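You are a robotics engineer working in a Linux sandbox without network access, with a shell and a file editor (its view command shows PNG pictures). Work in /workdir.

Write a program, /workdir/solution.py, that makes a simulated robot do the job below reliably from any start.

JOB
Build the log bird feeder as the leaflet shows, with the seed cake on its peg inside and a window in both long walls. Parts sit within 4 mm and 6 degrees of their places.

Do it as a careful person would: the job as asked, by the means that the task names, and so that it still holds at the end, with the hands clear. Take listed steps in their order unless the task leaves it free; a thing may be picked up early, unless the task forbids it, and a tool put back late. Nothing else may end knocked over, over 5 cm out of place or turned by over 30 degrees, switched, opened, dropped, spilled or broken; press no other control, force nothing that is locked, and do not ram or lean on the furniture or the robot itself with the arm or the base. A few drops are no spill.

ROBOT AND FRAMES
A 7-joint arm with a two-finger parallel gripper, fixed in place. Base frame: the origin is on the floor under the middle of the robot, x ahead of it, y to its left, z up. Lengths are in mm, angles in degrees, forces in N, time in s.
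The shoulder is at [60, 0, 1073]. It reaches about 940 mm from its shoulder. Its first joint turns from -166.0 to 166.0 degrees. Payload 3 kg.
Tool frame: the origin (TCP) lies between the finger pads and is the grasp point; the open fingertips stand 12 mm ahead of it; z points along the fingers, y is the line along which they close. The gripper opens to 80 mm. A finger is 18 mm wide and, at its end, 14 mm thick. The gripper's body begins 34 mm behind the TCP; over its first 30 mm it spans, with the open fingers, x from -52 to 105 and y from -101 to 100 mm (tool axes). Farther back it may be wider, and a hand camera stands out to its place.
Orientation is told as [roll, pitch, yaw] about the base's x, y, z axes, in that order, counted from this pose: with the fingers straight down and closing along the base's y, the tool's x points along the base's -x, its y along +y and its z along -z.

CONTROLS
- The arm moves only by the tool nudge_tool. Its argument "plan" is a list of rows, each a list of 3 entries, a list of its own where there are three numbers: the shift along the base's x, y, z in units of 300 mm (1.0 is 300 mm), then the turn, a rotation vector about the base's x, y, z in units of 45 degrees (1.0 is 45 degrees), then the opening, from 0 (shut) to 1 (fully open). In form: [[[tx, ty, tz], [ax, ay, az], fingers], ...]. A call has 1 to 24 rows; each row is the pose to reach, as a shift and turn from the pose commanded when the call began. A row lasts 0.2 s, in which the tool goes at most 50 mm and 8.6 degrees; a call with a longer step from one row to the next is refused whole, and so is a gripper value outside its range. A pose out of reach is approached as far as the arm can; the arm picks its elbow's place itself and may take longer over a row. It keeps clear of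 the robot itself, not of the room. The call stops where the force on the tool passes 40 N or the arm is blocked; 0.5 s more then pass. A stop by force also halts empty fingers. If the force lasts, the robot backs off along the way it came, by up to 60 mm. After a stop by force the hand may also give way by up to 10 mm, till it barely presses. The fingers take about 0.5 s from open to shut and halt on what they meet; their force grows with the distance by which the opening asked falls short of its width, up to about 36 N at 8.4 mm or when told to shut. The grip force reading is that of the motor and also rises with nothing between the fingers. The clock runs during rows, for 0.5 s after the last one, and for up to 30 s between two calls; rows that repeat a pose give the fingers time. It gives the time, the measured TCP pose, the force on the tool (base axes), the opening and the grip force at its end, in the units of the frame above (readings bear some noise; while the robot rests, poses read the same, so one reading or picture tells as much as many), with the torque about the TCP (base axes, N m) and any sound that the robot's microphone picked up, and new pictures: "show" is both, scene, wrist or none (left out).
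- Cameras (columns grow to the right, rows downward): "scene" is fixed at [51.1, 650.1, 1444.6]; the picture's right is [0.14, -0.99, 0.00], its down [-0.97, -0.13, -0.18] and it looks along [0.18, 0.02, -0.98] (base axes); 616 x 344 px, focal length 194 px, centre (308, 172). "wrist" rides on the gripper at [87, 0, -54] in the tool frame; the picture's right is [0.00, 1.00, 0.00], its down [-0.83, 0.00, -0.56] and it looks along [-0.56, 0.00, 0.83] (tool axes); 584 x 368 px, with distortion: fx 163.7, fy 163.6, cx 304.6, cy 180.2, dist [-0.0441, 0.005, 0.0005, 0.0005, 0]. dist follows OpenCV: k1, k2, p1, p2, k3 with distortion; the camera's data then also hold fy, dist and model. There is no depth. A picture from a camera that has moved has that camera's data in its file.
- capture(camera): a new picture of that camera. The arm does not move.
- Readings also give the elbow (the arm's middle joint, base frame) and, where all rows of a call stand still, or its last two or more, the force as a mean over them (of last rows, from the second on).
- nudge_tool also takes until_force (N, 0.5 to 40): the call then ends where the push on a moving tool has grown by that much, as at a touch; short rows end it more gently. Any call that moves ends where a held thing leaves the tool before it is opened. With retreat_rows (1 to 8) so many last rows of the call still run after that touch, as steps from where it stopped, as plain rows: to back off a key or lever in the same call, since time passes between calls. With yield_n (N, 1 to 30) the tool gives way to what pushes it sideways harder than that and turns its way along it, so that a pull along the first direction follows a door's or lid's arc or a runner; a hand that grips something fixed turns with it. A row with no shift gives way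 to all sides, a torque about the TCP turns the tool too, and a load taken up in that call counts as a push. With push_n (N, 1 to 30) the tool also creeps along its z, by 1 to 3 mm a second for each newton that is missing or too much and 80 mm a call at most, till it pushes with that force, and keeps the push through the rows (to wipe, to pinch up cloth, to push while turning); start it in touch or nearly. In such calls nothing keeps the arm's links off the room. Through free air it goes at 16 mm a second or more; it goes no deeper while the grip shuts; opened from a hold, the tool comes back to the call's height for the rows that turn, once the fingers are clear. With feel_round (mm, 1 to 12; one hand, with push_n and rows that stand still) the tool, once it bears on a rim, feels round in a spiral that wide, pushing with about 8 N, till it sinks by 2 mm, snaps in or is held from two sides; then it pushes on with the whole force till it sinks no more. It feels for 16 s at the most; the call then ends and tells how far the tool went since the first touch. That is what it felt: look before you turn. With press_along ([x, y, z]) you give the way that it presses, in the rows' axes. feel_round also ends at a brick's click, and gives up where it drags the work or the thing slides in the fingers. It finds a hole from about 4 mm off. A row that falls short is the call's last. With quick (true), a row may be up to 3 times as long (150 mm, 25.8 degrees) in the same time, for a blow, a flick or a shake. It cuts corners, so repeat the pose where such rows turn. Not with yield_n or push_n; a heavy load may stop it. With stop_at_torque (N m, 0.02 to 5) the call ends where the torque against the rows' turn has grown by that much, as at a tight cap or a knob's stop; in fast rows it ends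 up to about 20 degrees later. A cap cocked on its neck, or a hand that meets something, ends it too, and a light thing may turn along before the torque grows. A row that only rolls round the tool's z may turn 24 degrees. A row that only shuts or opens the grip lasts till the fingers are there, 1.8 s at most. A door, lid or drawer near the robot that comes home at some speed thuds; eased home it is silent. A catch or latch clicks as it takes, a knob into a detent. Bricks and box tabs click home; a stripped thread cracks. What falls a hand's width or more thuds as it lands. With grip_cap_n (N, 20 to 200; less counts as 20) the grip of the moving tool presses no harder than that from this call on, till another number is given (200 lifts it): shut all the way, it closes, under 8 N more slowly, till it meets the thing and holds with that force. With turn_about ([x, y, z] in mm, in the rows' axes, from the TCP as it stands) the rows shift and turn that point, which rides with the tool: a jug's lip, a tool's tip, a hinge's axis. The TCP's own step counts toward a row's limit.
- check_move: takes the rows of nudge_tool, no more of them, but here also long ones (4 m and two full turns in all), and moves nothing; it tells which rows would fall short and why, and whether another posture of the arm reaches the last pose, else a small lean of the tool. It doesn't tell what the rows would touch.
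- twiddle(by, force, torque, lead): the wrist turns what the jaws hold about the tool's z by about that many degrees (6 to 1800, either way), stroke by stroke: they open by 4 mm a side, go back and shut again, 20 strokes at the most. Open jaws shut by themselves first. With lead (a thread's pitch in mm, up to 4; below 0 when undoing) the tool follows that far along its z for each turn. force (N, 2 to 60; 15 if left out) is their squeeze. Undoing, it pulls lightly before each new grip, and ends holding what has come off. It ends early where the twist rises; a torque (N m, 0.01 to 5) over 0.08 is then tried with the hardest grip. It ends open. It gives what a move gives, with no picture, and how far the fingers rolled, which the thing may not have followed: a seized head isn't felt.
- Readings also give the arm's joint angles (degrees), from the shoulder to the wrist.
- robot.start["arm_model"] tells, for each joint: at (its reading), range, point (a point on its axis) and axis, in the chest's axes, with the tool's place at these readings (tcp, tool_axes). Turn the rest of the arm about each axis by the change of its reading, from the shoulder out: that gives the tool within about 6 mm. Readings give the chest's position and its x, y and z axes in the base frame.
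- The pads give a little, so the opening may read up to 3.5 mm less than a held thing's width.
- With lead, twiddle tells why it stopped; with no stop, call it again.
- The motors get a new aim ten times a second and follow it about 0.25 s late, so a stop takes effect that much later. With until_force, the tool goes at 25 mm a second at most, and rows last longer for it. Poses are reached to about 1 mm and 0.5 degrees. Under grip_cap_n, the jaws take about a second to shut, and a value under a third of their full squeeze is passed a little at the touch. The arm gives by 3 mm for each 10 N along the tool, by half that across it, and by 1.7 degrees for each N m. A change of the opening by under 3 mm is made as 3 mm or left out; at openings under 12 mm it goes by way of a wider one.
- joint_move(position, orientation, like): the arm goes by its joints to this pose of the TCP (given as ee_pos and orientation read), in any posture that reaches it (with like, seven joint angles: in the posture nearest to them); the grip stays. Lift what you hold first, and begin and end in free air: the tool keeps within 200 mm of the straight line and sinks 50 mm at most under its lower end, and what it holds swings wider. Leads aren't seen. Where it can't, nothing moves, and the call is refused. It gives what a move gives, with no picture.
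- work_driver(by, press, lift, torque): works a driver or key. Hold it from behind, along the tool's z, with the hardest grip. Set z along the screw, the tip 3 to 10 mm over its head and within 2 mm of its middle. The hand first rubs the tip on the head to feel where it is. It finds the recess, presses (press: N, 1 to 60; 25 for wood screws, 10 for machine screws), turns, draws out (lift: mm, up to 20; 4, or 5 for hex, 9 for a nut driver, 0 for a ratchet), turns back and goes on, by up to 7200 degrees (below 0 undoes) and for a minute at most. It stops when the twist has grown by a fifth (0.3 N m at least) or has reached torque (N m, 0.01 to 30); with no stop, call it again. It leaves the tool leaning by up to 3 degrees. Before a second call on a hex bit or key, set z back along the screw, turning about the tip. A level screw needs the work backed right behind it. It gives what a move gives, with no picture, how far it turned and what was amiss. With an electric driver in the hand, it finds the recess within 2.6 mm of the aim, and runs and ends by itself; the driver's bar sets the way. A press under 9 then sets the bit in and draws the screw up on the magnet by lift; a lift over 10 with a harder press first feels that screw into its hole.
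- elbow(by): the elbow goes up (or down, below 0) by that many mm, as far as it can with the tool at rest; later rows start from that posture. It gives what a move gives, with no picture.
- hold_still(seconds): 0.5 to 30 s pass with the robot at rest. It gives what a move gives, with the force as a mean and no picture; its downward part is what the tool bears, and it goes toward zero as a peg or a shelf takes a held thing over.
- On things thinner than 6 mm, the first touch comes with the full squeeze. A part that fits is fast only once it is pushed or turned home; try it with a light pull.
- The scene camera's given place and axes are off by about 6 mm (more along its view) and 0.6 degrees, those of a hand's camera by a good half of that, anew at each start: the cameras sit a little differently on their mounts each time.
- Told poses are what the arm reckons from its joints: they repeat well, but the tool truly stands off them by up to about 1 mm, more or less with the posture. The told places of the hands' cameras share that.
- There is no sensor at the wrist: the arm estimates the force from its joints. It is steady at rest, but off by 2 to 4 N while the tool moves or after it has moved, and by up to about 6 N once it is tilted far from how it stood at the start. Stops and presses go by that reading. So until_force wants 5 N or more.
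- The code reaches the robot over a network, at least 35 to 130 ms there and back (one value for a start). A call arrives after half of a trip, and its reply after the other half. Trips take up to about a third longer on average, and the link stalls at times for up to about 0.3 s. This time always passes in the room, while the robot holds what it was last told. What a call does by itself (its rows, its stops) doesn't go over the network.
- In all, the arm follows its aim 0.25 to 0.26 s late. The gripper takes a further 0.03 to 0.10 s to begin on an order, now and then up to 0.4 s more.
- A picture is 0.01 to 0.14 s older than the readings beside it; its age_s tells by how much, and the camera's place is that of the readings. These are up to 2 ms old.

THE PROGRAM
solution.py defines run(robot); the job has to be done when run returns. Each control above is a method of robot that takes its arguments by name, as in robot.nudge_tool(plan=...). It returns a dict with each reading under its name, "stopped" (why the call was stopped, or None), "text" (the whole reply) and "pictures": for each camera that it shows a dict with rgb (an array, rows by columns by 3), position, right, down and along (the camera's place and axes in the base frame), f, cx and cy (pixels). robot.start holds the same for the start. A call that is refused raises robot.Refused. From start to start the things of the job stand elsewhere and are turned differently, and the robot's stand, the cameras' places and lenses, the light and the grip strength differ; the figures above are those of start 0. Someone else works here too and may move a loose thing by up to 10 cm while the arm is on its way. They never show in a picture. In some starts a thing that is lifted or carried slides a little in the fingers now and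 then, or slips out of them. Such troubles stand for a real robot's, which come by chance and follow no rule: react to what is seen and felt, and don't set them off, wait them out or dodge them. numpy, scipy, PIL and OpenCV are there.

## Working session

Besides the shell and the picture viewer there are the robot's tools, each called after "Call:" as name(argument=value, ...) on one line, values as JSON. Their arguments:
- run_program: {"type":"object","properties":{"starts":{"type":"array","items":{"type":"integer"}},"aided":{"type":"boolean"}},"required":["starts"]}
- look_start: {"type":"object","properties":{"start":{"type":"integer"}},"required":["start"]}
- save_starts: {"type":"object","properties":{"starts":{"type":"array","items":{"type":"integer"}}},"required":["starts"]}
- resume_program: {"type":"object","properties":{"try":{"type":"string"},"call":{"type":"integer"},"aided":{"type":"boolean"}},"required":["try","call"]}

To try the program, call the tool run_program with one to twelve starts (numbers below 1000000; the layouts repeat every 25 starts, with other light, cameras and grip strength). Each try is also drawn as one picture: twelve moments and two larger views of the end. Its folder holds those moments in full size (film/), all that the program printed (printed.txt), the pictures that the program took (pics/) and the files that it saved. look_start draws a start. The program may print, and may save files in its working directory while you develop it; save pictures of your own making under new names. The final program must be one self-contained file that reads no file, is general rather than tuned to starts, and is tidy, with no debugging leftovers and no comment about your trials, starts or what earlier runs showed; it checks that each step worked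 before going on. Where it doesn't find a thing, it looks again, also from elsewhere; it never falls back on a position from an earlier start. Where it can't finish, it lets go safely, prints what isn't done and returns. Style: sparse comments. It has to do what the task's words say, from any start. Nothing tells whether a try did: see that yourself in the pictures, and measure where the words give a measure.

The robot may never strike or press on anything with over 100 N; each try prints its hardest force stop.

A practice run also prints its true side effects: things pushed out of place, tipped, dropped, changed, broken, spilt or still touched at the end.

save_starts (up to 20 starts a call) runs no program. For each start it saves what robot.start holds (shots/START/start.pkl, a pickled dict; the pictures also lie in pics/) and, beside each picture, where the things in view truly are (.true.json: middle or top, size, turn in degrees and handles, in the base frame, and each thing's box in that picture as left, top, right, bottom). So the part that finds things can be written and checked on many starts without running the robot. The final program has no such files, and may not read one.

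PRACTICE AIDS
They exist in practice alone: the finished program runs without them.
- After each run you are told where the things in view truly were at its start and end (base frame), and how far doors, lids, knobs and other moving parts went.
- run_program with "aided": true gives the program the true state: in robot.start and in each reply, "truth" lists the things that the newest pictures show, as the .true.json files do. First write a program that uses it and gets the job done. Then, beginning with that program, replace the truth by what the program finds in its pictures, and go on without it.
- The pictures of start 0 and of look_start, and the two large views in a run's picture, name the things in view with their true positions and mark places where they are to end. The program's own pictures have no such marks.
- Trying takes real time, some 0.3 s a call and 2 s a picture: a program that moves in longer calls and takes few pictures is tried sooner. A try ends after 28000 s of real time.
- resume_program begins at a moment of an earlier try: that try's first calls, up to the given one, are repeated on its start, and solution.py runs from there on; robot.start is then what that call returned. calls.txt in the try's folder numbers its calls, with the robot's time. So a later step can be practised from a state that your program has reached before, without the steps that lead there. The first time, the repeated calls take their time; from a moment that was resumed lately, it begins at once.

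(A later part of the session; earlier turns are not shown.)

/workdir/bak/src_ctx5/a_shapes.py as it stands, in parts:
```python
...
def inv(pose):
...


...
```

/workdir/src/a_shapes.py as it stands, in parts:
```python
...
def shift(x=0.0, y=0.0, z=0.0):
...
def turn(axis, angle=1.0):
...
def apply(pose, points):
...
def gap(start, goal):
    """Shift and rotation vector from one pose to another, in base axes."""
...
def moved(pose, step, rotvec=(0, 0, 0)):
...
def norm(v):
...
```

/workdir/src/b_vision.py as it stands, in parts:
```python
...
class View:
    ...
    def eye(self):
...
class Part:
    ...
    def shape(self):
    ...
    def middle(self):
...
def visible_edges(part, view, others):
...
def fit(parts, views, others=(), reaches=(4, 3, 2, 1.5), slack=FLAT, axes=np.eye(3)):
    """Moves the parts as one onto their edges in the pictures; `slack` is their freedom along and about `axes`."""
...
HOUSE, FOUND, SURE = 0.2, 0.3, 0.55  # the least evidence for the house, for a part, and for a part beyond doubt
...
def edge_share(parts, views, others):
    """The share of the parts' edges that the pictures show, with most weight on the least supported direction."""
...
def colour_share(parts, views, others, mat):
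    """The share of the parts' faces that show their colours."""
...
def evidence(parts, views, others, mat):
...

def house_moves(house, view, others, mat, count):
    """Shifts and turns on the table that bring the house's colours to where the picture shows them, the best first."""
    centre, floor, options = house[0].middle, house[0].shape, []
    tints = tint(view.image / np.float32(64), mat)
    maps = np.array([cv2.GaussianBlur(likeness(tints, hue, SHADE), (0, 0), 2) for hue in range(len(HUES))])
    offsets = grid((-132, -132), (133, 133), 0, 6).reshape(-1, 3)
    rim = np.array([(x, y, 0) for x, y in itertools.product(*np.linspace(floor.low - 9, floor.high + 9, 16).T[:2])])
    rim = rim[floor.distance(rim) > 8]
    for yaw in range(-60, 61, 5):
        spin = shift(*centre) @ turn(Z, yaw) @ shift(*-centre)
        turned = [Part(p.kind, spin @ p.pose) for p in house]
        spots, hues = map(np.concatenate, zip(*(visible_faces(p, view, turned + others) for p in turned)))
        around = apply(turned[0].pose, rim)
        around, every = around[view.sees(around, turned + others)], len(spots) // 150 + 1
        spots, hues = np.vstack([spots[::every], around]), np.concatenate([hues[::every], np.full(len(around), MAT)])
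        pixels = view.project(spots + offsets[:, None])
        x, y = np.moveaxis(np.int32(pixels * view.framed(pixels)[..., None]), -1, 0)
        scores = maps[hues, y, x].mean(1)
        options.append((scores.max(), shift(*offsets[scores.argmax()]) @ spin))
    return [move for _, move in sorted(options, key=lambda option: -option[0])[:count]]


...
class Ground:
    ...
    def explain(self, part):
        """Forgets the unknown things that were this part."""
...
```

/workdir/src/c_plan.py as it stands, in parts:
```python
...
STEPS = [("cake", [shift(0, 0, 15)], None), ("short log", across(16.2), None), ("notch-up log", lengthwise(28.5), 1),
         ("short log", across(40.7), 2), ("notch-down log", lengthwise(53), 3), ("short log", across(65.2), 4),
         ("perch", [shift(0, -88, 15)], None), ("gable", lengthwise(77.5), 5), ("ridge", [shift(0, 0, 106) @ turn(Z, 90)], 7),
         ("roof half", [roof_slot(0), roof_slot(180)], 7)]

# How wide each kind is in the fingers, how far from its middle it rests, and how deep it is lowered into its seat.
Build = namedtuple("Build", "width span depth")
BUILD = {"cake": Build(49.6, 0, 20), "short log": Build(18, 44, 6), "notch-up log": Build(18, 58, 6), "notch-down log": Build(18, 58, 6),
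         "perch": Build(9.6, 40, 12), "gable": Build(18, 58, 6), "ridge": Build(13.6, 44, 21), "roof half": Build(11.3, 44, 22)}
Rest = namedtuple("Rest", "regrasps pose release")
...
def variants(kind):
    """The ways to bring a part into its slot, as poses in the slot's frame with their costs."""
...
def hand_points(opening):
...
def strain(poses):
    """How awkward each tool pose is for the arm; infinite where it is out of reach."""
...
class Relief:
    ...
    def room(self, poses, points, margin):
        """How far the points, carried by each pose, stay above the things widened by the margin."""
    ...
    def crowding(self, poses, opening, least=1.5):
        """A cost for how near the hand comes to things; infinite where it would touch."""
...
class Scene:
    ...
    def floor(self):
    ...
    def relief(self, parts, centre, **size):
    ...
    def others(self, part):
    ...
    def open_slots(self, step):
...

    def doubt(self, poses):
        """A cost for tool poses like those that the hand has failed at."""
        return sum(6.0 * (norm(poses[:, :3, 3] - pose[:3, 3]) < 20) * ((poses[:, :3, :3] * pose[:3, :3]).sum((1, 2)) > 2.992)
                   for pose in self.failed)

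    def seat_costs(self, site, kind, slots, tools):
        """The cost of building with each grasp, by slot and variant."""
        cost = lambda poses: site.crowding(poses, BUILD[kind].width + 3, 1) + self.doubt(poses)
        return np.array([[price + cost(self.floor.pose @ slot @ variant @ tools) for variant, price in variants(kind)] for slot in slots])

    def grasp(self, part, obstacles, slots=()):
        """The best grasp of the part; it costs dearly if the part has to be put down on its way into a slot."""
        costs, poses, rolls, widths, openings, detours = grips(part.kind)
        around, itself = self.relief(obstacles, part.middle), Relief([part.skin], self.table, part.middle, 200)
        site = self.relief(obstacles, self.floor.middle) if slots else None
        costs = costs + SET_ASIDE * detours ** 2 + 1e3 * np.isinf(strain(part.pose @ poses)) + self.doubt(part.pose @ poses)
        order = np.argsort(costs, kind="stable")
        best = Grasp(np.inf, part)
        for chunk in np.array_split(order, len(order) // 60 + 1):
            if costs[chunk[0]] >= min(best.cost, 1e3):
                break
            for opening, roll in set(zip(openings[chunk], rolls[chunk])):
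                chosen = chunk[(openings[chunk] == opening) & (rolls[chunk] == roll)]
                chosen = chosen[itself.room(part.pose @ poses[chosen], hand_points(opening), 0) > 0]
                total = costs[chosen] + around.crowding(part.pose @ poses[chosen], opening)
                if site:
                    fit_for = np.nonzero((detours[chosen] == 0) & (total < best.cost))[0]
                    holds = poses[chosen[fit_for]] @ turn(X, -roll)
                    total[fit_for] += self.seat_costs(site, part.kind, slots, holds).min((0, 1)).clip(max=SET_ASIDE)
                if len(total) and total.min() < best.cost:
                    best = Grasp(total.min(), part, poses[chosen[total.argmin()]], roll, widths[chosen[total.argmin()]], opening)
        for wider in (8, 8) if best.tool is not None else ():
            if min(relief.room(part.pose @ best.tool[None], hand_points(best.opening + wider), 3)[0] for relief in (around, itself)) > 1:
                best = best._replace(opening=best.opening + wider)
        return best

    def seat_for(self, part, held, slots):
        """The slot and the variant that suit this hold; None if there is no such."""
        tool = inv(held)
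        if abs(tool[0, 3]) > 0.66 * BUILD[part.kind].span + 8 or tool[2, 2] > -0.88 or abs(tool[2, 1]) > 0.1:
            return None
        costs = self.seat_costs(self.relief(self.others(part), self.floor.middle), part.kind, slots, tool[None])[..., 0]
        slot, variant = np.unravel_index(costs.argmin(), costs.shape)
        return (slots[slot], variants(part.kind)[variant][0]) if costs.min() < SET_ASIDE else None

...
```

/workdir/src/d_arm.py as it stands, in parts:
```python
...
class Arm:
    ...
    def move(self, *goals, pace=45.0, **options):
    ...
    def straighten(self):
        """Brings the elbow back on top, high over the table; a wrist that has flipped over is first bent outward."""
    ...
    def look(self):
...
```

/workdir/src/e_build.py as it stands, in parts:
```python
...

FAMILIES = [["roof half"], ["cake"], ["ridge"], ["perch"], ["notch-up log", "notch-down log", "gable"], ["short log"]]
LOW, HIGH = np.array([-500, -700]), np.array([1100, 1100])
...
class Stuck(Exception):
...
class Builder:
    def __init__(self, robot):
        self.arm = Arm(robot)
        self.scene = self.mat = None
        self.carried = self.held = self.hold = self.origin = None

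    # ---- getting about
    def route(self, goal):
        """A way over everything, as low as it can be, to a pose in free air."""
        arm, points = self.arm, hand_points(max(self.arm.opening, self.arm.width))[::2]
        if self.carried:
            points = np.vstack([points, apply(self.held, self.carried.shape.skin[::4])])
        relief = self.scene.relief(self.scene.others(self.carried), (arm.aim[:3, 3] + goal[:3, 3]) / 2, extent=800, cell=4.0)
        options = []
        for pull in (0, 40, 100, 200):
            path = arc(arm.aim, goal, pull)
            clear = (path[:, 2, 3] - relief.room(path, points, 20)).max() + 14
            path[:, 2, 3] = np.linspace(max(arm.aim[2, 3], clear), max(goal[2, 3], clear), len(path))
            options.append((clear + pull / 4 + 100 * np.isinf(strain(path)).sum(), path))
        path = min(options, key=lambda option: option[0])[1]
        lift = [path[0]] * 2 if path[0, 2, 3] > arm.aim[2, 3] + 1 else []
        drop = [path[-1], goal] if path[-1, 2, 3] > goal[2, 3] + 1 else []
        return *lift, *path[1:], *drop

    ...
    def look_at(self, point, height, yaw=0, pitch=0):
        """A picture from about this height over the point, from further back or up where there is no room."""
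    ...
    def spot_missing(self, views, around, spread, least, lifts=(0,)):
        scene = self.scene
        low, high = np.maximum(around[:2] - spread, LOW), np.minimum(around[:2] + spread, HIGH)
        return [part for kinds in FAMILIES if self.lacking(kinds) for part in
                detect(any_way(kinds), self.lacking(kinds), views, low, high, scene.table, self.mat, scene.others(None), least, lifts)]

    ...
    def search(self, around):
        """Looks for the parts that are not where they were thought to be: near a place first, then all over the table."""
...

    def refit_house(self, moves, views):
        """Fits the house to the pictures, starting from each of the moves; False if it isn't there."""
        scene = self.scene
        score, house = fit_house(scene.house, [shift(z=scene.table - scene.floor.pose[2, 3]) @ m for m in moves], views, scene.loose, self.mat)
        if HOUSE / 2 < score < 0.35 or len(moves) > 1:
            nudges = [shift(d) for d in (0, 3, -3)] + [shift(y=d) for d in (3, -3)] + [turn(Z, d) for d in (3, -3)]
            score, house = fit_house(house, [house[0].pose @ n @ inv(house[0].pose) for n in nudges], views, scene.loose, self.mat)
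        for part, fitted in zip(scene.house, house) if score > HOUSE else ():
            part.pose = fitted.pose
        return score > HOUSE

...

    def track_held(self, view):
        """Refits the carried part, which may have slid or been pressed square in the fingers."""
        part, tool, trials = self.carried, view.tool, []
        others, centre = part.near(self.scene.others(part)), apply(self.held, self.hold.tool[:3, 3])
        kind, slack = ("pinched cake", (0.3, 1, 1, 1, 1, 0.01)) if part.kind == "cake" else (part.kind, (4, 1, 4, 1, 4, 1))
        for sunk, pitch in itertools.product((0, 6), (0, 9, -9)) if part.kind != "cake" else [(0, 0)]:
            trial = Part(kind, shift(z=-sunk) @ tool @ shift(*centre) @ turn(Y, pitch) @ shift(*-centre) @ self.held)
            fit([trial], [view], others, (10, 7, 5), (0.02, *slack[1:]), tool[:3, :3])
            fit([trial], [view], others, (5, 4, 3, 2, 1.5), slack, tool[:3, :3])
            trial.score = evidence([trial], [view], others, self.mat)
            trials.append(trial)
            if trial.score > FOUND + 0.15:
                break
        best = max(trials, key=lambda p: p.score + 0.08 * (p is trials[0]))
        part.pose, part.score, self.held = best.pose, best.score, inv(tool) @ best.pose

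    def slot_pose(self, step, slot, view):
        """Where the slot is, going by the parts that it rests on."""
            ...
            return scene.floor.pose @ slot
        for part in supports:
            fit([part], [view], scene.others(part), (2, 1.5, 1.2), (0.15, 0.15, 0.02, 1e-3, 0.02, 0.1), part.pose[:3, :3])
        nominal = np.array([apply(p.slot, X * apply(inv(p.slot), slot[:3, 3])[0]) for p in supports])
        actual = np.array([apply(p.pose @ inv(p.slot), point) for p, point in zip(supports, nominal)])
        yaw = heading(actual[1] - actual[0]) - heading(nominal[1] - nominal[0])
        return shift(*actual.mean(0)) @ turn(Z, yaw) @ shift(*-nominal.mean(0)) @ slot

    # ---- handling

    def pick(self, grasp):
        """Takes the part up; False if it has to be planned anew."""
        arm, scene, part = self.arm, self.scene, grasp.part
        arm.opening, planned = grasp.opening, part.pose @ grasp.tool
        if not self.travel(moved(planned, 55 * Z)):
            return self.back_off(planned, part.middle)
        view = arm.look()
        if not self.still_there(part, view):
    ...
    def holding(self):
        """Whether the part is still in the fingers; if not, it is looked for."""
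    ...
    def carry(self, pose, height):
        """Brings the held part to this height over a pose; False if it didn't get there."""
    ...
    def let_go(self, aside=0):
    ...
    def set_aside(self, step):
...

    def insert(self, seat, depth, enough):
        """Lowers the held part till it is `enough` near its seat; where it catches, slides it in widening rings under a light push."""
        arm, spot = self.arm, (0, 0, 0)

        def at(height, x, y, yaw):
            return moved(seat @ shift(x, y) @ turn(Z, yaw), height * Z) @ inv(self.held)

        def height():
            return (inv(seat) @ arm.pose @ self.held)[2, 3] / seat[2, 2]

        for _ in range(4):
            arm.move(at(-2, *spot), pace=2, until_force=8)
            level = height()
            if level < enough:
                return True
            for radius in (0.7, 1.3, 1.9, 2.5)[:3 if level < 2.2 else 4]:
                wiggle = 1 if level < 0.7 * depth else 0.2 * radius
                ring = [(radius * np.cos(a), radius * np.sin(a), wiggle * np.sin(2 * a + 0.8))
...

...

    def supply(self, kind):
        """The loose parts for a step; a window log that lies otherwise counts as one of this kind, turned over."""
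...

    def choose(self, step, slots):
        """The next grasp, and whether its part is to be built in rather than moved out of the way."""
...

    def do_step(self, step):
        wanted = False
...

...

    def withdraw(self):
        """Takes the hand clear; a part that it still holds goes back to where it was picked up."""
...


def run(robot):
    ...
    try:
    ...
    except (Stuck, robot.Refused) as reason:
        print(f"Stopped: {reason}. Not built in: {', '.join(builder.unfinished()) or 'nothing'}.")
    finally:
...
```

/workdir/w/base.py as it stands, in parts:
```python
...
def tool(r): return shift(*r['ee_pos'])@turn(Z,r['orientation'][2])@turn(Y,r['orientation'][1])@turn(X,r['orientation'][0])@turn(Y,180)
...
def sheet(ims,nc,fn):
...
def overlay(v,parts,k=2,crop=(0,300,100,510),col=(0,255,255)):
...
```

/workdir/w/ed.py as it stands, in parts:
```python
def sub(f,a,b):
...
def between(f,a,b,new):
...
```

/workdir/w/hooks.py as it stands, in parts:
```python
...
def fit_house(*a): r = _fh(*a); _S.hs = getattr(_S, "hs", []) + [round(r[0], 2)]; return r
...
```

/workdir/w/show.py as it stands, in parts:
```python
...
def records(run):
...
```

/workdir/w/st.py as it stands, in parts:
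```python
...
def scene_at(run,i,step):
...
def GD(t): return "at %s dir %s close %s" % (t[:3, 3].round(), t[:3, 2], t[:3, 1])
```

View /workdir/w/a.png

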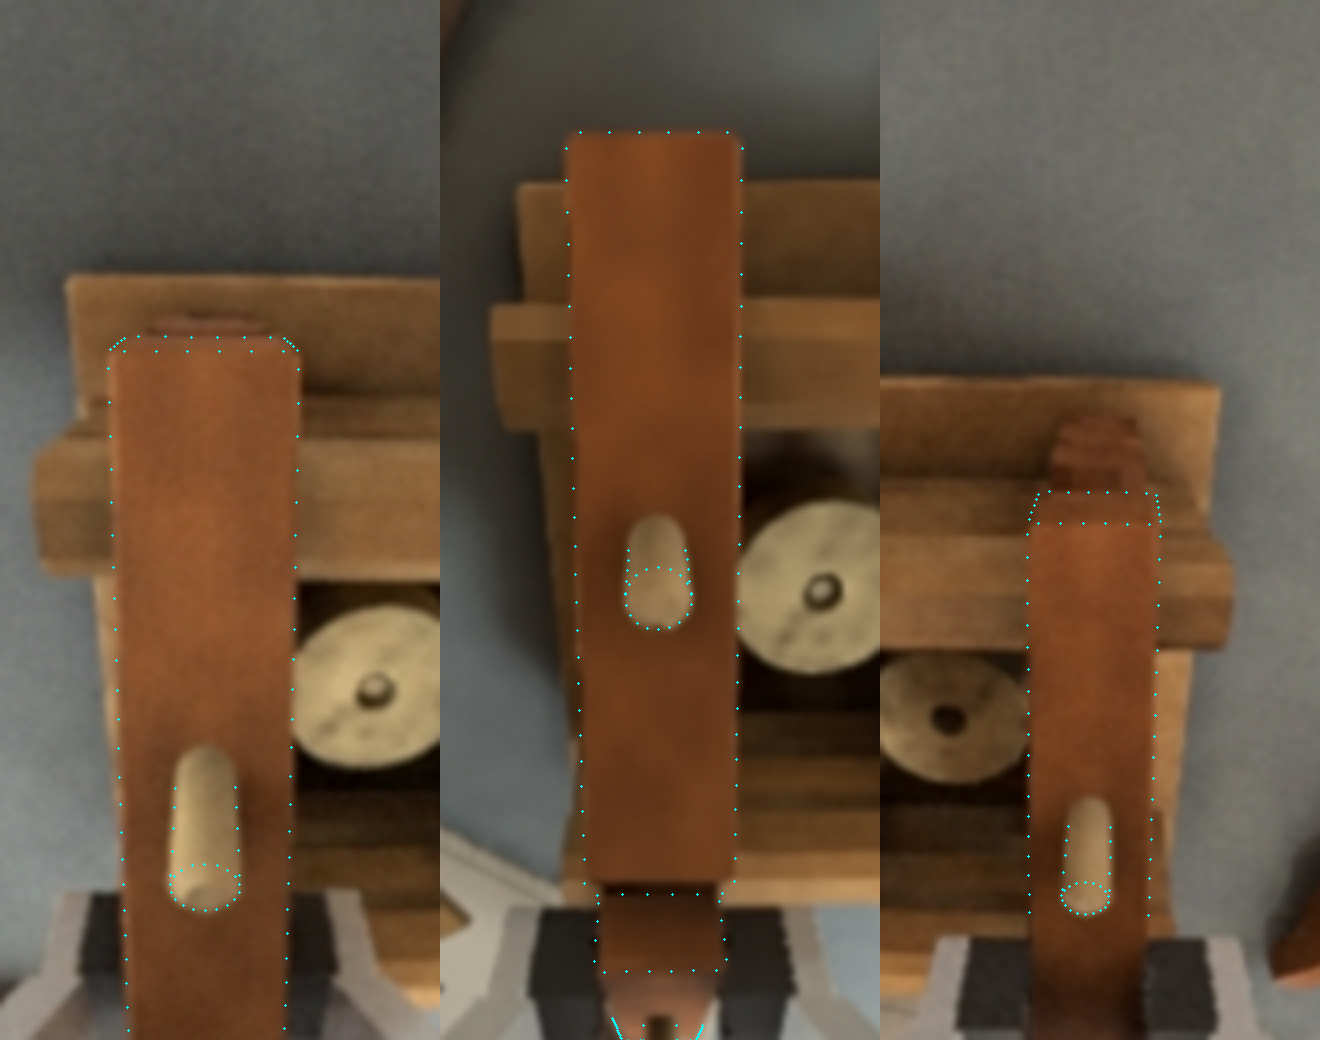

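```bash
cd /workdir/w; cat > t15.py <<'E'
from show import *
rec,get=records('041_start308'); r,v,P=get(69)
me=[p for p,(k,q,w) in zip(P,r['parts']) if w=='house'][-1]; others=[p for p in P if p is not me]
pose=P[0].pose@min(STEPS[7][1],key=lambda s:norm((P[0].pose@s)[:3,3]-me.pose[:3,3]))
if pose[:3,0]@me.pose[:3,0]<0: pose=pose@turn(Z,180)
ims=[]
for h,pi,ro,y in ((2,0,12,0),(2,0,10,0),(3,0,20,0),(3,0,20,2),(4,0,28,0),(3,3,20,0),(3,-3,20,0)):
    t=Part('gable',moved(pose,h*Z)@shift(y=y)@turn(Y,pi)@turn(X,ro))
    fit([t],[v],others,(5,3,2,1.5),(2,2,2,1,2,1),pose[:3,:3])
    print(h,pi,ro,y,np.concatenate(gap(np.eye(4),inv(pose)@t.pose)),edge_share([t],[v],others),colour_share([t],[v],others,r['mat']))
    ims.append(overlay(v,[t],3,(50,260,240,350)))
sheet(ims,4,'a.png')
E
OMP_NUM_THREADS=1 python t15.py
cat > t16.py <<'E'
from show import *
import collections
R=collections.defaultdict(list)
for folder in sorted(f for r in sys.argv[1:] for f in glob.glob(f'/workdir/runs/{r}_start*')):
    run=os.path.basename(folder); rec,get=records(run)
    for i,r in enumerate(rec):
        me=[k for k,_,w in r['parts'] if w=='me']
        if r['tag']!='slot' or not me or me[0] in('cake','perch'): continue
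        r,v,P=get(i); H=[p for p,(k,q,w) in zip(P,r['parts']) if w=='house']
        want={'notch-up log':'short log','notch-down log':'short log','gable':'short log','ridge':'gable','roof half':'gable'}.get(me[0])
        if me[0]=='short log':
            S=[p for p in H if p.kind.startswith('notch')][-2:]
        else: S=[p for p in H if p.kind==want][-2:]
        for p in S:
            O=[q for q in P if q is not p]
            R[me[0]].append((len(visible_edges(p,v,O)),edge_share([p],[v],O),colour_share([p],[v],O,r['mat']),run,i))
pickle.dump(dict(R),open('t16.pkl','wb'))
for k,v in R.items():
    a=np.array([x[:3] for x in v]); print(k,len(a))
    for n,c in zip(('n','edge','col','ev'),[*a.T,a[:,1]*a[:,2]]): print('   ',n,np.percentile(c,[0,2,5,25,50,95]))
    print('   ',[(x[3][-3:],x[4],x[0],round(x[1],2),round(x[2],2)) for x in sorted(v,key=lambda x:x[1]*x[2])[:8]])
E
OMP_NUM_THREADS=1 python t16.py 037 041
```

```text
2 0 12 0 [ 0.26  1.52  2.43 15.44 -1.19  0.42] 0.3123218795863446 0.8294418014066164
2 0 10 0 [ 0.43  1.11  1.74 11.75 -1.23  0.64] 0.2327756860972774 0.7204668149352074
3 0 20 0 [ 0.09  1.89  3.09 20.43 -0.35  1.01] 0.22893286469921248 0.82716891591289
3 0 20 2 [ 0.07  3.45  3.23 19.55 -0.26 -0.1 ] 0.6401075970181992 0.8717166808518496
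4 0 28 0 [ 0.08  1.26  4.02 28.43 -0.47  1.52] 0.1363489091634793 0.692230261237196
3 3 20 0 [ 0.32  2.36  3.95 20.7   2.01  0.73] 0.2506236434745256 0.8353018973063192
3 -3 20 0 [-0.48  1.23  4.33 21.09 -3.86  1.52] 0.1696282342326796 0.5751637864288055
notch-up log 94
    n [ 27.    28.72  31.    81.25 131.5  217.  ]
    edge [0.25 0.34 0.46 0.64 0.7  0.84]
    col [0.44 0.53 0.65 0.84 0.94 0.97]
    ev [0.2  0.31 0.34 0.54 0.63 0.75]
    [('312', 28, 84, 0.25, 0.77), ('310', 25, 33, 0.64, 0.48), ('312', 28, 135, 0.33, 0.94), ('322', 28, 170, 0.34, 0.96), ('302', 25, 32, 0.76, 0.44), ('321', 22, 30, 0.47, 0.74), ('303', 23, 31, 0.71, 0.54), ('322', 33, 124, 0.41, 0.94)]
short log 198
    n [100.   102.94 108.   154.25 179.   263.  ]
    edge [0.12 0.32 0.37 0.53 0.6  0.77]
    col [0.53 0.54 0.58 0.74 0.85 0.94]
    ev [0.11 0.27 0.31 0.4  0.49 0.68]
    [('316', 50, 260, 0.12, 0.89), ('312', 38, 191, 0.31, 0.79), ('312', 62, 208, 0.29, 0.89), ('312', 53, 265, 0.31, 0.84), ('312', 33, 246, 0.33, 0.82), ('316', 55, 202, 0.32, 0.86), ('312', 55, 267, 0.32, 0.86), ('322', 63, 113, 0.54, 0.53)]
notch-down log 94
    n [ 36.    38.86  41.    91.   147.5  212.  ]
    edge [0.19 0.4  0.44 0.62 0.69 0.82]
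    col [0.59 0.64 0.78 0.92 0.94 0.97]
    ev [0.18 0.3  0.4  0.55 0.64 0.77]
    [('321', 44, 150, 0.19, 0.95), ('312', 48, 38, 0.46, 0.59), ('308', 48, 131, 0.33, 0.94), ('310', 55, 133, 0.41, 0.96), ('322', 53, 162, 0.41, 0.96), ('312', 48, 159, 0.43, 0.94), ('321', 44, 69, 0.49, 0.84), ('320', 40, 210, 0.45, 0.96)]
gable 92
    n [ 45.    53.    56.55 115.   143.5  216.  ]
    edge [0.23 0.25 0.31 0.6  0.69 0.87]
    col [0.52 0.78 0.83 0.92 0.93 0.96]
    ev [0.21 0.24 0.29 0.55 0.63 0.81]
    [('322', 84, 145, 0.23, 0.93), ('307', 64, 211, 0.24, 0.94), ('307', 69, 145, 0.25, 0.94), ('306', 80, 54, 0.27, 0.92), ('305', 71, 53, 0.55, 0.52), ('312', 76, 218, 0.31, 0.96), ('306', 75, 213, 0.31, 0.96), ('305', 71, 134, 0.33, 0.94)]
ridge 60
    n [150.   151.36 153.95 164.   184.   204.15]
    edge [0.05 0.07 0.12 0.6  0.69 0.8 ]
    col [0.49 0.52 0.55 0.71 0.77 0.94]
    ev [0.03 0.05 0.09 0.46 0.53 0.69]
    [('311', 74, 172, 0.05, 0.59), ('311', 81, 193, 0.07, 0.67), ('311', 76, 207, 0.08, 0.74), ('311', 81, 164, 0.17, 0.53), ('311', 74, 210, 0.13, 0.71), ('311', 76, 187, 0.22, 0.75), ('312', 86, 162, 0.66, 0.49), ('301', 135, 197, 0.39, 0.88)]
roof half 88
    n [  0.     0.     0.     0.    51.5  113.85]
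    edge [0.   0.   0.   0.   0.24 0.6 ]
    col [0.   0.   0.   0.02 0.46 0.94]
    ev [0.   0.   0.   0.   0.   0.51]
    [('300', 89, 0, 0.0, 0.0), ('300', 94, 4, 0.0, 0.19), ('301', 140, 0, 0.0, 0.21), ('301', 145, 2, 0.0, 0.0), ('301', 147, 0, 0.0, 0.0), ('303', 84, 73, 0.58, 0.0), ('303', 84, 0, 0.0, 0.6), ('303', 93, 5, 0.0, 0.0)]
```

View /workdir/w/a.png

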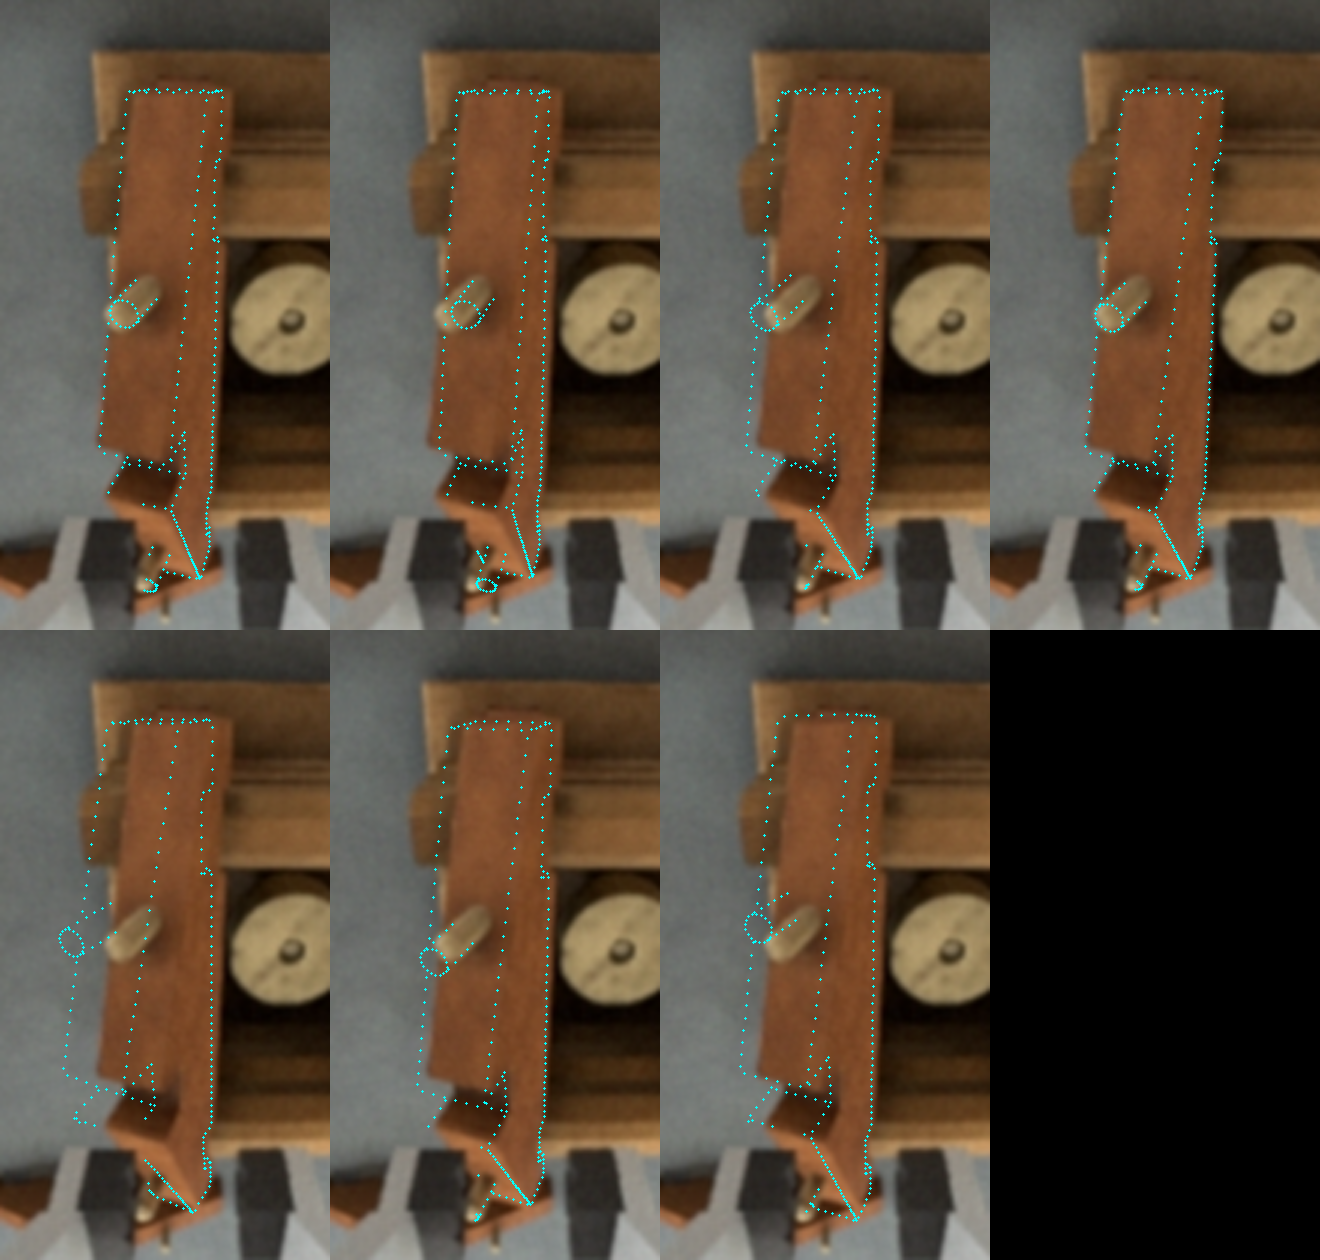

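```bash
cd /workdir/w; cat > t17.py <<'E'
from st import *
for run in ('041_start302','041_start301','041_start322'):
    rec,get=records(run)
    idx=[i for i,r in enumerate(rec) if r['tag']=='held' and any(w=='me' and k=='perch' for k,_,w in r['parts'])]
    for i in idx[:7]:
        sc,me,r=scene_at(run,i,6); tool=inv(me.pose)@r['tool']
        site=sc.relief(sc.others(me),sc.floor.middle)
        P=np.array([sc.floor.pose@STEPS[6][1][0]@v@tool for v,_ in variants('perch')])
        print(run,i,GD(tool),tool[:3,3],[site.room(P,hand_points(12.6),m).round(1) for m in (0,1,3)],strain(P))
E
OMP_NUM_THREADS=1 python t17.py; grep -h 'pick perch' ../runs/04*/log.txt ../runs/037*/log.txt | sed 's/.*\] c/c/' | sort | uniq -c | sort -rn | head -20
```

```text
041_start302 62 at [-9. -1. 31.] dir [ 0.  0. -1.] close [-0.  1.  0.] [-8.99 -0.61 30.71] [array([2.7, 6. ], dtype=float32), array([ 2.7, -2.9], dtype=float32), array([-4.1, -6.9], dtype=float32)] [inf  0.]
041_start302 63 at [-9. -1. 31.] dir [ 0.  0. -1.] close [-0.  1.  0.] [-8.98 -0.58 30.77] [array([2.8, 6.1], dtype=float32), array([ 2.8, -2.8], dtype=float32), array([-4.1, -6.9], dtype=float32)] [inf  0.]
041_start302 66 at [-9. -1. 31.] dir [ 0.  0. -1.] close [-0.  1.  0.] [-8.84 -0.63 31.15] [array([3.1, 6.5], dtype=float32), array([ 3.1, -2.4], dtype=float32), array([-3.7, -6.4], dtype=float32)] [inf  0.]
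041_start302 67 at [-9. -1. 31.] dir [ 0.  0. -1.] close [-0.  1.  0.] [-8.9  -0.63 31.15] [array([3.1, 6.5], dtype=float32), array([ 3.1, -2.4], dtype=float32), array([-3.7, -6.5], dtype=float32)] [inf  0.]
041_start302 70 at [-9. -1. 30.] dir [ 0.  0. -1.] close [-0.  1.  0.] [-8.94 -0.65 30.  ] [array([1.9, 5.4], dtype=float32), array([ 1.9, -3.6], dtype=float32), array([-4.9, -7.6], dtype=float32)] [inf  0.]
041_start302 71 at [-9. -1. 30.] dir [ 0.  0. -1.] close [-0.  1.  0.] [-8.97 -0.53 30.06] [array([2. , 5.4], dtype=float32), array([ 2. , -3.5], dtype=float32), array([-4.8, -7.6], dtype=float32)] [inf  0.]
041_start302 74 at [-9. -1. 31.] dir [ 0.  0. -1.] close [-0.01  1.    0.  ] [-8.72 -0.51 31.24] [array([3.2, 3.2], dtype=float32), array([ 3.2, -2.3], dtype=float32), array([-3.6, -4.8], dtype=float32)] [inf  0.]
     28 close [0. 1. 0.] open 32
     14 close [ 0. -1.  0.] open 32
      1 close [ 0.    0.99 -0.14] open 36Traceback (most recent call last):
  File "/workdir/w/t17.py", line 3, in <module>
    rec,get=records(run)
            ~~~~~~~^^^^^
  File "/workdir/w/show.py", line 5, in records
    folder=glob.glob(f'/workdir/runs/{run}*')[0]
           ~~~~~~~~~~~~~~~~~~~~~~~~~~~~~~~~~~^^^
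IndexError: list index out of range
```

```bash
cd /workdir/w; cat > t18.py <<'E'
import glob,re,numpy as np
low=[]
for f in sorted(glob.glob('/workdir/runs/0[34]*/log.txt')):
    kind=None;pend=None
    for l in open(f):
        m=re.search(r'pick (.*?) \[',l)
        if m: kind=m.group(1)
        m=re.search(r'house (True|False) \[(.*?)\]',l)
        if m:
            s=max(map(float,m.group(2).split(',')))
            if m.group(1)=='False': pend=(kind,s)
            elif s<0.26: low.append((kind[:5],s))
        m=re.search(r'HOUSE MOVED \[(.*?)\]',l)
        if m:
            v=np.array(m.group(1).split(),float); print(f.split('/')[-2][:3]+f.split('/')[-2][9:],pend,round(np.hypot(*v[:2])),round(v[5]),end=' | '); pend=None
print(); print(low)
E
python t18.py
```

```text
Traceback (most recent call last):
  File "/workdir/w/t18.py", line 10, in <module>
    s=max(map(float,m.group(2).split(',')))
ValueError: could not convert string to float: '0. 0. 0. 0. 0. 0.'
```

```bash
cd /workdir/w; sed -i "s/house (True|False) \\\\\[(.\*?)\\\\\]'/house (True|False) \\\\[([0-9., ]*?)\\\\] \\\\['/" t18.py; grep house t18.py; python t18.py
```

```text
        m=re.search(r'house (True|False) \[([0-9., ]*?)\] \[',l)
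030131 None 62 -1 | 034203 None 1 0 | 041308 ('gable', 0.05) 52 -15 | 041308 ('gable', 0.03) 45 -8 | 041308 ('gable', 0.13) 0 1 | 041308 ('gable', 0.14) 0 0 | 041308 ('gable', 0.14) 0 0 | 041308 ('gable', 0.13) 0 0 | 041308 ('gable', 0.13) 0 0 | 041308 ('gable', 0.13) 0 0 | 041308 ('gable', 0.13) 0 0 | 041308 ('gable', 0.13) 0 0 | 041308 ('gable', 0.13) 0 0 | 041308 ('gable', 0.13) 0 0 | 041308 ('gable', 0.14) 0 0 | 041308 ('gable', 0.13) 0 0 | 041308 ('gable', 0.13) 0 0 | 041308 ('gable', 0.13) 0 0 | 041308 ('gable', 0.13) 0 0 | 041308 ('gable', 0.13) 0 0 | 041308 ('gable', 0.13) 0 0 | 041308 ('gable', 0.13) 0 0 | 041308 ('gable', 0.13) 0 0 | 041308 ('gable', 0.13) 0 0 | 041308 ('gable', 0.13) 0 0 | 041309 ('roof half', 0.19) 1 0 | 041309 ('roof half', 0.18) 0 0 | 041309 ('roof half', 0.19) 0 0 | 041309 ('roof half', 0.15) 0 0 | 041309 ('roof half', 0.17) 0 0 | 041309 ('roof half', 0.17) 0 0 | 041311 ('roof half', 0.09) 0 0 | 041311 ('roof half', 0.09) 0 0 | 041311 ('roof half', 0.1) 0 0 | 041311 ('roof half', 0.09) 0 0 | 041311 ('roof half', 0.09) 0 0 | 041311 ('roof half', 0.1) 0 0 | 041311 ('roof half', 0.1) 0 0 | 041311 ('roof half', 0.11) 0 0 | 041311 ('roof half', 0.1) 0 0 | 041311 ('roof half', 0.1) 0 0 | 041311 ('roof half', 0.1) 0 0 | 041311 ('roof half', 0.11) 0 0 | 041311 ('roof half', 0.11) 0 0 | 041311 ('roof half', 0.11) 0 0 | 041311 ('roof half', 0.11) 0 0 | 041311 ('roof half', 0.1) 0 0 | 041311 ('roof half', 0.09) 0 0 | 041311 ('roof half', 0.09) 0 0 | 041311 ('roof half', 0.1) 0 0 | 041311 ('roof half', 0.11) 0 0 | 041311 ('roof half', 0.1) 0 0 | 041311 ('roof half', 0.11) 0 0 | 041311 ('roof half', 0.1) 0 0 | 041321 ('roof half', 0.2) 0 0 | 
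[('roof ', 0.23), ('roof ', 0.23), ('roof ', 0.23), ('roof ', 0.21), ('roof ', 0.23), ('roof ', 0.24), ('roof ', 0.25), ('roof ', 0.21), ('roof ', 0.23), ('roof ', 0.22), ('roof ', 0.21), ('roof ', 0.2), ('ridge', 0.24), ('ridge', 0.24), ('gable', 0.24), ('gable', 0.24), ('roof ', 0.21), ('roof ', 0.22), ('roof ', 0.25), ('perch', 0.24), ('roof ', 0.24)]
```

```bash
cd /workdir/w; cat > t19.py <<'E'
from show import *
rng=np.random.default_rng(0); out=[]
for folder in sorted(glob.glob('/workdir/runs/041_start*')):
    run=os.path.basename(folder); rec,get=records(run)
    idx=[i for i,r in enumerate(rec) if r['tag']=='slot' and any(w=='me' and k=='roof half' for k,_,w in r['parts'])][:2]
    for i in idx:
        r,v,P=get(i); H=[p for p,(k,q,w) in zip(P,r['parts']) if w=='house']; O=[p for p in P if p not in H]
        c=H[0].middle; row=[evidence(H,[v],O,r['mat'])]
        for k in range(5):
            d=rng.uniform(8,100) if k>1 else rng.uniform(8,25); a=rng.uniform(0,7); m=shift(*c+d*np.array([np.cos(a),np.sin(a),0]))@turn(Z,rng.uniform(-1,1)*d/4)@shift(*-c)
            s,T=fit_house(H,[m],[v],O,r['mat'])
            if s>0.05:
                nudges = [shift(d) for d in (0, 3, -3)] + [shift(y=d) for d in (3, -3)] + [turn(Z, d) for d in (3, -3)]
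                s,T=fit_house(T,[T[0].pose@n@inv(T[0].pose) for n in nudges],[v],O,r['mat'])
            e=norm(T[0].middle-c); out.append((d,e,s)); row.append(s if e>3 else -s)
        print(run,np.array(row),flush=True)
E
time OMP_NUM_THREADS=1 python t19.py
```

```text
041_start302 [0.28 0.05 0.04 0.   0.01 0.03]
041_start302 [0.26 0.07 0.07 0.1  0.01 0.  ]
041_start304 [0.28 0.04 0.02 0.03 0.02 0.  ]
041_start304 [0.21 0.02 0.04 0.03 0.02 0.01]
041_start305 [0.3  0.09 0.04 0.04 0.07 0.02]
041_start305 [0.29 0.08 0.03 0.01 0.02 0.01]
041_start309 [0.33 0.07 0.03 0.04 0.   0.02]
041_start309 [0.2  0.02 0.11 0.08 0.02 0.03]
041_start312 [0.21 0.03 0.03 0.   0.02 0.  ]
041_start312 [0.21 0.04 0.02 0.02 0.02 0.01]
041_start315 [0.33 0.12 0.05 0.02 0.03 0.01]
041_start315 [0.28 0.06 0.03 0.03 0.05 0.01]
041_start316 [0.28 0.03 0.09 0.1  0.03 0.08]
041_start316 [0.26 0.07 0.09 0.07 0.03 0.1 ]
041_start319 [0.39 0.12 0.07 0.03 0.01 0.03]
041_start319 [0.4  0.03 0.08 0.03 0.09 0.01]
041_start321 [0.28 0.04 0.1  0.03 0.   0.01]
041_start321 [0.24 0.07 0.04 0.01 0.02 0.03]
041_start323 [0.33 0.04 0.05 0.02 0.04 0.05]
041_start323 [0.37 0.04 0.04 0.08 0.02 0.01]
real	1m1.003s
user	1m0.766s
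sys	0m0.068s
```

```bash
cd /workdir; cp -r src bak/src_ctx9; cd w; cat > e1.py <<'E'
from ed import *
sub('c','''# How wide each kind is in the fingers, how far from its middle it rests, and how deep it is lowered into its seat.
Build = namedtuple("Build", "width span depth")
BUILD = {"cake": Build(49.6, 0, 20), "short log": Build(18, 44, 6), "notch-up log": Build(18, 58, 6), "notch-down log": Build(18, 58, 6),
         "perch": Build(9.6, 40, 12), "gable": Build(18, 58, 6), "ridge": Build(13.6, 44, 21), "roof half": Build(11.3, 44, 22)}''',
'''# How wide each kind is in the fingers, how far from its middle it rests, how deep its seat is, and how high it may read when home.
Build = namedtuple("Build", "width span depth play")
BUILD = {"cake": Build(49.6, 0, 20, 1), "short log": Build(18, 44, 6, 1), "notch-up log": Build(18, 58, 6, 1),
         "notch-down log": Build(18, 58, 6, 1), "perch": Build(9.6, 40, 12, 1.4), "gable": Build(18, 58, 6, 0.2),
         "ridge": Build(13.6, 44, 21, 1.3), "roof half": Build(11.3, 44, 22, 1)}''')
sub('c','''    def doubt(self, poses):''','''    def supports(self, step):
        return [p for p in self.house[1:] if p.step == STEPS[step][2]]

    def outermost(self):
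        top = max((p.step for p in self.house[1:] if p.kind != "perch"), default=None)
        return [p for p in self.house[1:] if p.step == top or p.kind == "perch"]

    def doubt(self, poses):''')
sub('c','''    def seat_costs(self, site, kind, slots, tools):
        """The cost of building with each grasp, by slot and variant."""
        cost = lambda poses: site.crowding(poses, BUILD[kind].width + 3, 1) + self.doubt(poses)''','''    def seat_costs(self, site, kind, slots, tools, margin):
        """The cost of building with each grasp, by slot and variant."""
        cost = lambda poses: site.crowding(poses, BUILD[kind].width + 3, margin) + self.doubt(poses)''')
sub('c','self.seat_costs(site, part.kind, slots, holds).min','self.seat_costs(site, part.kind, slots, holds, 1).min')
sub('c','part.kind, slots, tool[None])[..., 0]','part.kind, slots, tool[None], 0)[..., 0]')

sub('b','''def house_moves(''','''def fit_seat(kind, seat, views, others, mat):
    """A part as it sits in its seat, or on top of it, or leans there."""
    trials = []
    for height, pitch, roll in ((0, 0, 0), (6, 0, 0), (3, 3, 0), (3, -3, 0), (1, 0, 10), (1, 0, -10), (2.5, 0, 20), (2.5, 0, -20)):
        trial = Part(kind, moved(seat, height * Z) @ shift(z=10) @ turn(Y, pitch) @ turn(X, roll) @ shift(z=-10))
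        fit([trial], views, others, (5, 3, 2, 1.5), (2, 2, 2, 1, 2, 1), seat[:3, :3])
        trial.score = evidence([trial], views, others, mat)
        trials.append(trial)
    return max(trials, key=lambda p: p.score + 0.05 * (p is trials[0]))


def house_moves(''')

sub('e','''        self.scene = self.mat = None
        self.carried = self.held = self.hold = self.origin = None
''','''        self.scene = self.mat = self.confirmed = None
        self.carried = self.held = self.hold = self.origin = self.wanted = None
''')
sub('e','"""A way over everything, as low as it can be, to a pose in free air."""','"""A way over everything to a pose in free air."""')
sub('e','relief.room(path, points, 20)).max() + 14','relief.room(path, points, 20)).max() + 38')
between('e','    def refit_house(','    def track_held(','''    def refit_house(self, moves, views, least=HOUSE):
        """Fits the house to the pictures, starting from each of the moves; False if it isn't there."""
        scene = self.scene
        score, house = fit_house(scene.house, [shift(z=scene.table - scene.floor.pose[2, 3]) @ m for m in moves], views, scene.loose, self.mat)
        if least / 2 < score < 0.35 or len(moves) > 1:
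            nudges = [shift(d) for d in (0, 3, -3)] + [shift(y=d) for d in (3, -3)] + [turn(Z, d) for d in (3, -3)]
            score, house = fit_house(house, [house[0].pose @ n @ inv(house[0].pose) for n in nudges], views, scene.loose, self.mat)
        for part, fitted in zip(scene.house, house) if score > least else ():
            part.pose = fitted.pose
        return score > least

    def track_house(self, view):
        """Less of the house has to show past a roof half in the hand, or after a false alarm."""
        hidden, confirmed = bool(self.carried) and self.carried.kind == "roof half", self.confirmed == len(self.scene.house)
        return self.refit_house([np.eye(4)], [view], HOUSE * 0.7 ** hidden * 0.6 ** confirmed)

    def find_house(self):
        scene, centre = self.scene, self.scene.floor.middle
        for height in (250, 290, 210):
            views = [self.look_at(centre, height, yaw) for yaw in (0, 80)]
            if self.refit_house([move for view in views for move in house_moves(scene.house, view, scene.loose, self.mat, 2)], views):
                self.confirmed = len(scene.house) if norm(scene.floor.middle - centre) < 4 else None
                return scene.ground.explain(scene.floor)
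        raise Stuck("the feeder is no longer where it stood, and was not found again")

    def look_over(self, part):
        """A picture of a part of the house from above and outside."""
        scene = self.scene
        for _ in range(2):
            view = self.look_at(part.middle + 0.6 * (part.middle - scene.floor.middle), 130 + part.middle[2] - scene.table)
            if self.track_house(view):
                break
            self.find_house()
        return view

''')
sub('e','''        scene = self.scene
        supports = [p for p in scene.house if p.step is not None and p.step == STEPS[step][2]]
''','''        scene, supports = self.scene, self.scene.supports(step)
''')
sub('e','''    # ---- handling
''','''    def supported(self, step, view):
        """False if the picture belies a part that this step rests on."""
        return all(len(visible_edges(p, view, self.scene.others(p))) < 120 or evidence([p], [view], self.scene.others(p), self.mat) > HOUSE / 2
                   for p in self.scene.supports(step))

    # ---- handling
''')
between('e','    def insert(','    def supply(','''    def insert(self, seat, build):
        """Lowers the held part into its seat; where it catches, slides it in widening rings. Returns how high it stays."""
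        arm, spot = self.arm, (0, 0, 0)

        def at(height, x, y, yaw):
            return moved(seat @ shift(x, y) @ turn(Z, yaw), height * Z) @ inv(self.held)

        def height():
            return (inv(seat) @ arm.pose @ self.held)[2, 3] / seat[2, 2]

        for _ in range(4):
            arm.move(at(-2, *spot), pace=2, until_force=8)
            level = height()
            if level < build.play:
                break
            for radius in (0.7, 1.3, 1.9, 2.5)[:3 if level < build.play + 1.2 else 4]:
                wiggle = 1 if level < 0.7 * build.depth else 0.2 * radius
                ring = [(radius * np.cos(a), radius * np.sin(a), wiggle * np.sin(2 * a + 0.8))
                        for a in np.linspace(0, 2 * np.pi, int(6 + 4 * radius))]
                arm.run([at(level - 1.4, *point) for point in ring])
                if height() < level - 0.8:
                    spot = ring[-1]
                    break
            else:
                break
        return height()

    def build_in(self, step, slot, variant):
        arm, scene, part, build = self.arm, self.scene, self.carried, BUILD[self.carried.kind]
        seat = scene.floor.pose @ slot @ variant
        # A roof half hides the house from the camera, unless the hand stands back.
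        back = -70 * seat[:3, 0] * np.sign(self.held[0, 0]) * (part.kind == "roof half")
        if not self.carry(moved(seat, back), build.depth + 26):
            return
        for allowance in (0.5, 1.0, 1.5):
            view = arm.look()
            self.track_held(view)
            standing = self.track_house(view)
            seat = self.slot_pose(step, slot, view) @ variant if standing else seat
            if not (standing and self.supported(step, view)):
                self.set_aside(step)
                return self.inspect()
            above = moved(seat @ inv(self.held), (build.depth + 26) * Z)
            arm.move(above, moved(above, -12 * Z), pace=15)
            arm.move(moved(above, -23 * Z), pace=6)
            if self.insert(seat, build) < build.play + allowance:
                break
            arm.move(above, moved(above, back), pace=8)
            if not self.holding():
                return
        else:
            return scene.failed.append(seat @ inv(self.held))
        square = scene.floor.pose @ slot @ variant @ inv(self.held)
        square[2, 3] = arm.pose[2, 3] + 0.3
        arm.move(square, pace=1.5)
        self.let_go(back)
        view = arm.look()
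        self.track_house(view)
        part.step, part.slot = step, slot if part.kind == "roof half" else slot @ variant
        scene.loose.remove(part)
        scene.house.append(part)
        self.check_seat(part, view)
        if abs(arm.joints[2]) > 25:
            arm.straighten()

    def check_seat(self, part, view):
        """Measures how a part of the house sits, if in doubt from a second side; out of its place, it counts as loose again."""
        scene = self.scene
        for again in (False, True):
            views = [view, self.look_over(part)] if again else [view]
            seat = self.slot_pose(part.step, part.slot, views[-1])
            best = fit_seat(part.kind, seat, views, scene.others(part), self.mat)
            step, rotvec = gap(seat, best.pose)
            part.score = best.score
            if best.score > FOUND and norm(best.skin - apply(seat, part.shape.skin)).max() < 3.6:
                part.pose = moved(seat, step * (1, 1, 0), rotvec * Z)
                return
        scene.house.remove(part)
        part.pose, part.propped = best.pose, True
        if best.score > FOUND:
            scene.loose.append(part)
        else:
            self.search(part.middle)

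''')
between('e','    def do_step(','    def withdraw(','''    def work_on(self, step):
        """Builds one part in, or moves one so that this becomes possible."""
        slots = self.scene.open_slots(step)
        if not self.carried:
            grasp, self.wanted = self.choose(step, slots)
            if not (self.pick if grasp.slide is None else self.push)(grasp):
                return
        seat = self.scene.seat_for(self.carried, self.held, slots) if self.wanted else None
        if seat:
            self.build_in(step, *seat)
        else:
            self.set_aside(step)

    def inspect(self):
        """Checks that the house stands where it did, and its outermost parts in their places."""
        self.look_over(self.scene.floor) if len(self.scene.house) == 1 else None
        checked = []
        while parts := [p for p in self.scene.outermost() if p not in checked]:
            checked.append(parts[0])
            self.check_seat(parts[0], self.look_over(parts[0]))

    def unfinished(self):
        """The steps with open slots, and how many."""
        counts = [len(self.scene.open_slots(step) if self.scene else slots) for step, (_, slots, _) in enumerate(STEPS)]
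        return {step: count for step, count in enumerate(counts) if count}

    def build(self):
        for _ in range(70):
            self.work_on(min(self.unfinished()))
            if not self.unfinished():
                self.inspect()
            if not self.unfinished():
                return
        raise Stuck("a part would not go in")

''')
sub('e','''        print(f"Stopped: {reason}. Not built in: {', '.join(builder.unfinished()) or 'nothing'}.")''',
'''        left = [f"{count} x {STEPS[step][0]}" for step, count in builder.unfinished().items()]
        print(f"Stopped: {reason}. Not built in: {', '.join(left) or 'nothing'}.")''')
E
python e1.py; cat ed.py
```

```text
def sub(f,a,b):
    f='/workdir/'+{'a':'src/a_shapes.py','b':'src/b_vision.py','c':'src/c_plan.py','d':'src/d_arm.py','e':'src/e_build.py'}.get(f,f)
    s=open(f).read(); assert s.count(a)==1,(f,s.count(a),a); open(f,'w').write(s.replace(a,b))
def between(f,a,b,new):
    f='/workdir/'+{'a':'src/a_shapes.py','b':'src/b_vision.py','c':'src/c_plan.py','d':'src/d_arm.py','e':'src/e_build.py'}.get(f,f)
    s=open(f).read(); assert s.count(a)==1,(f,s.count(a),a); i=s.index(a); j=s.index(b,i+1) if b else len(s); open(f,'w').write(s[:i]+new+s[j:])
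```

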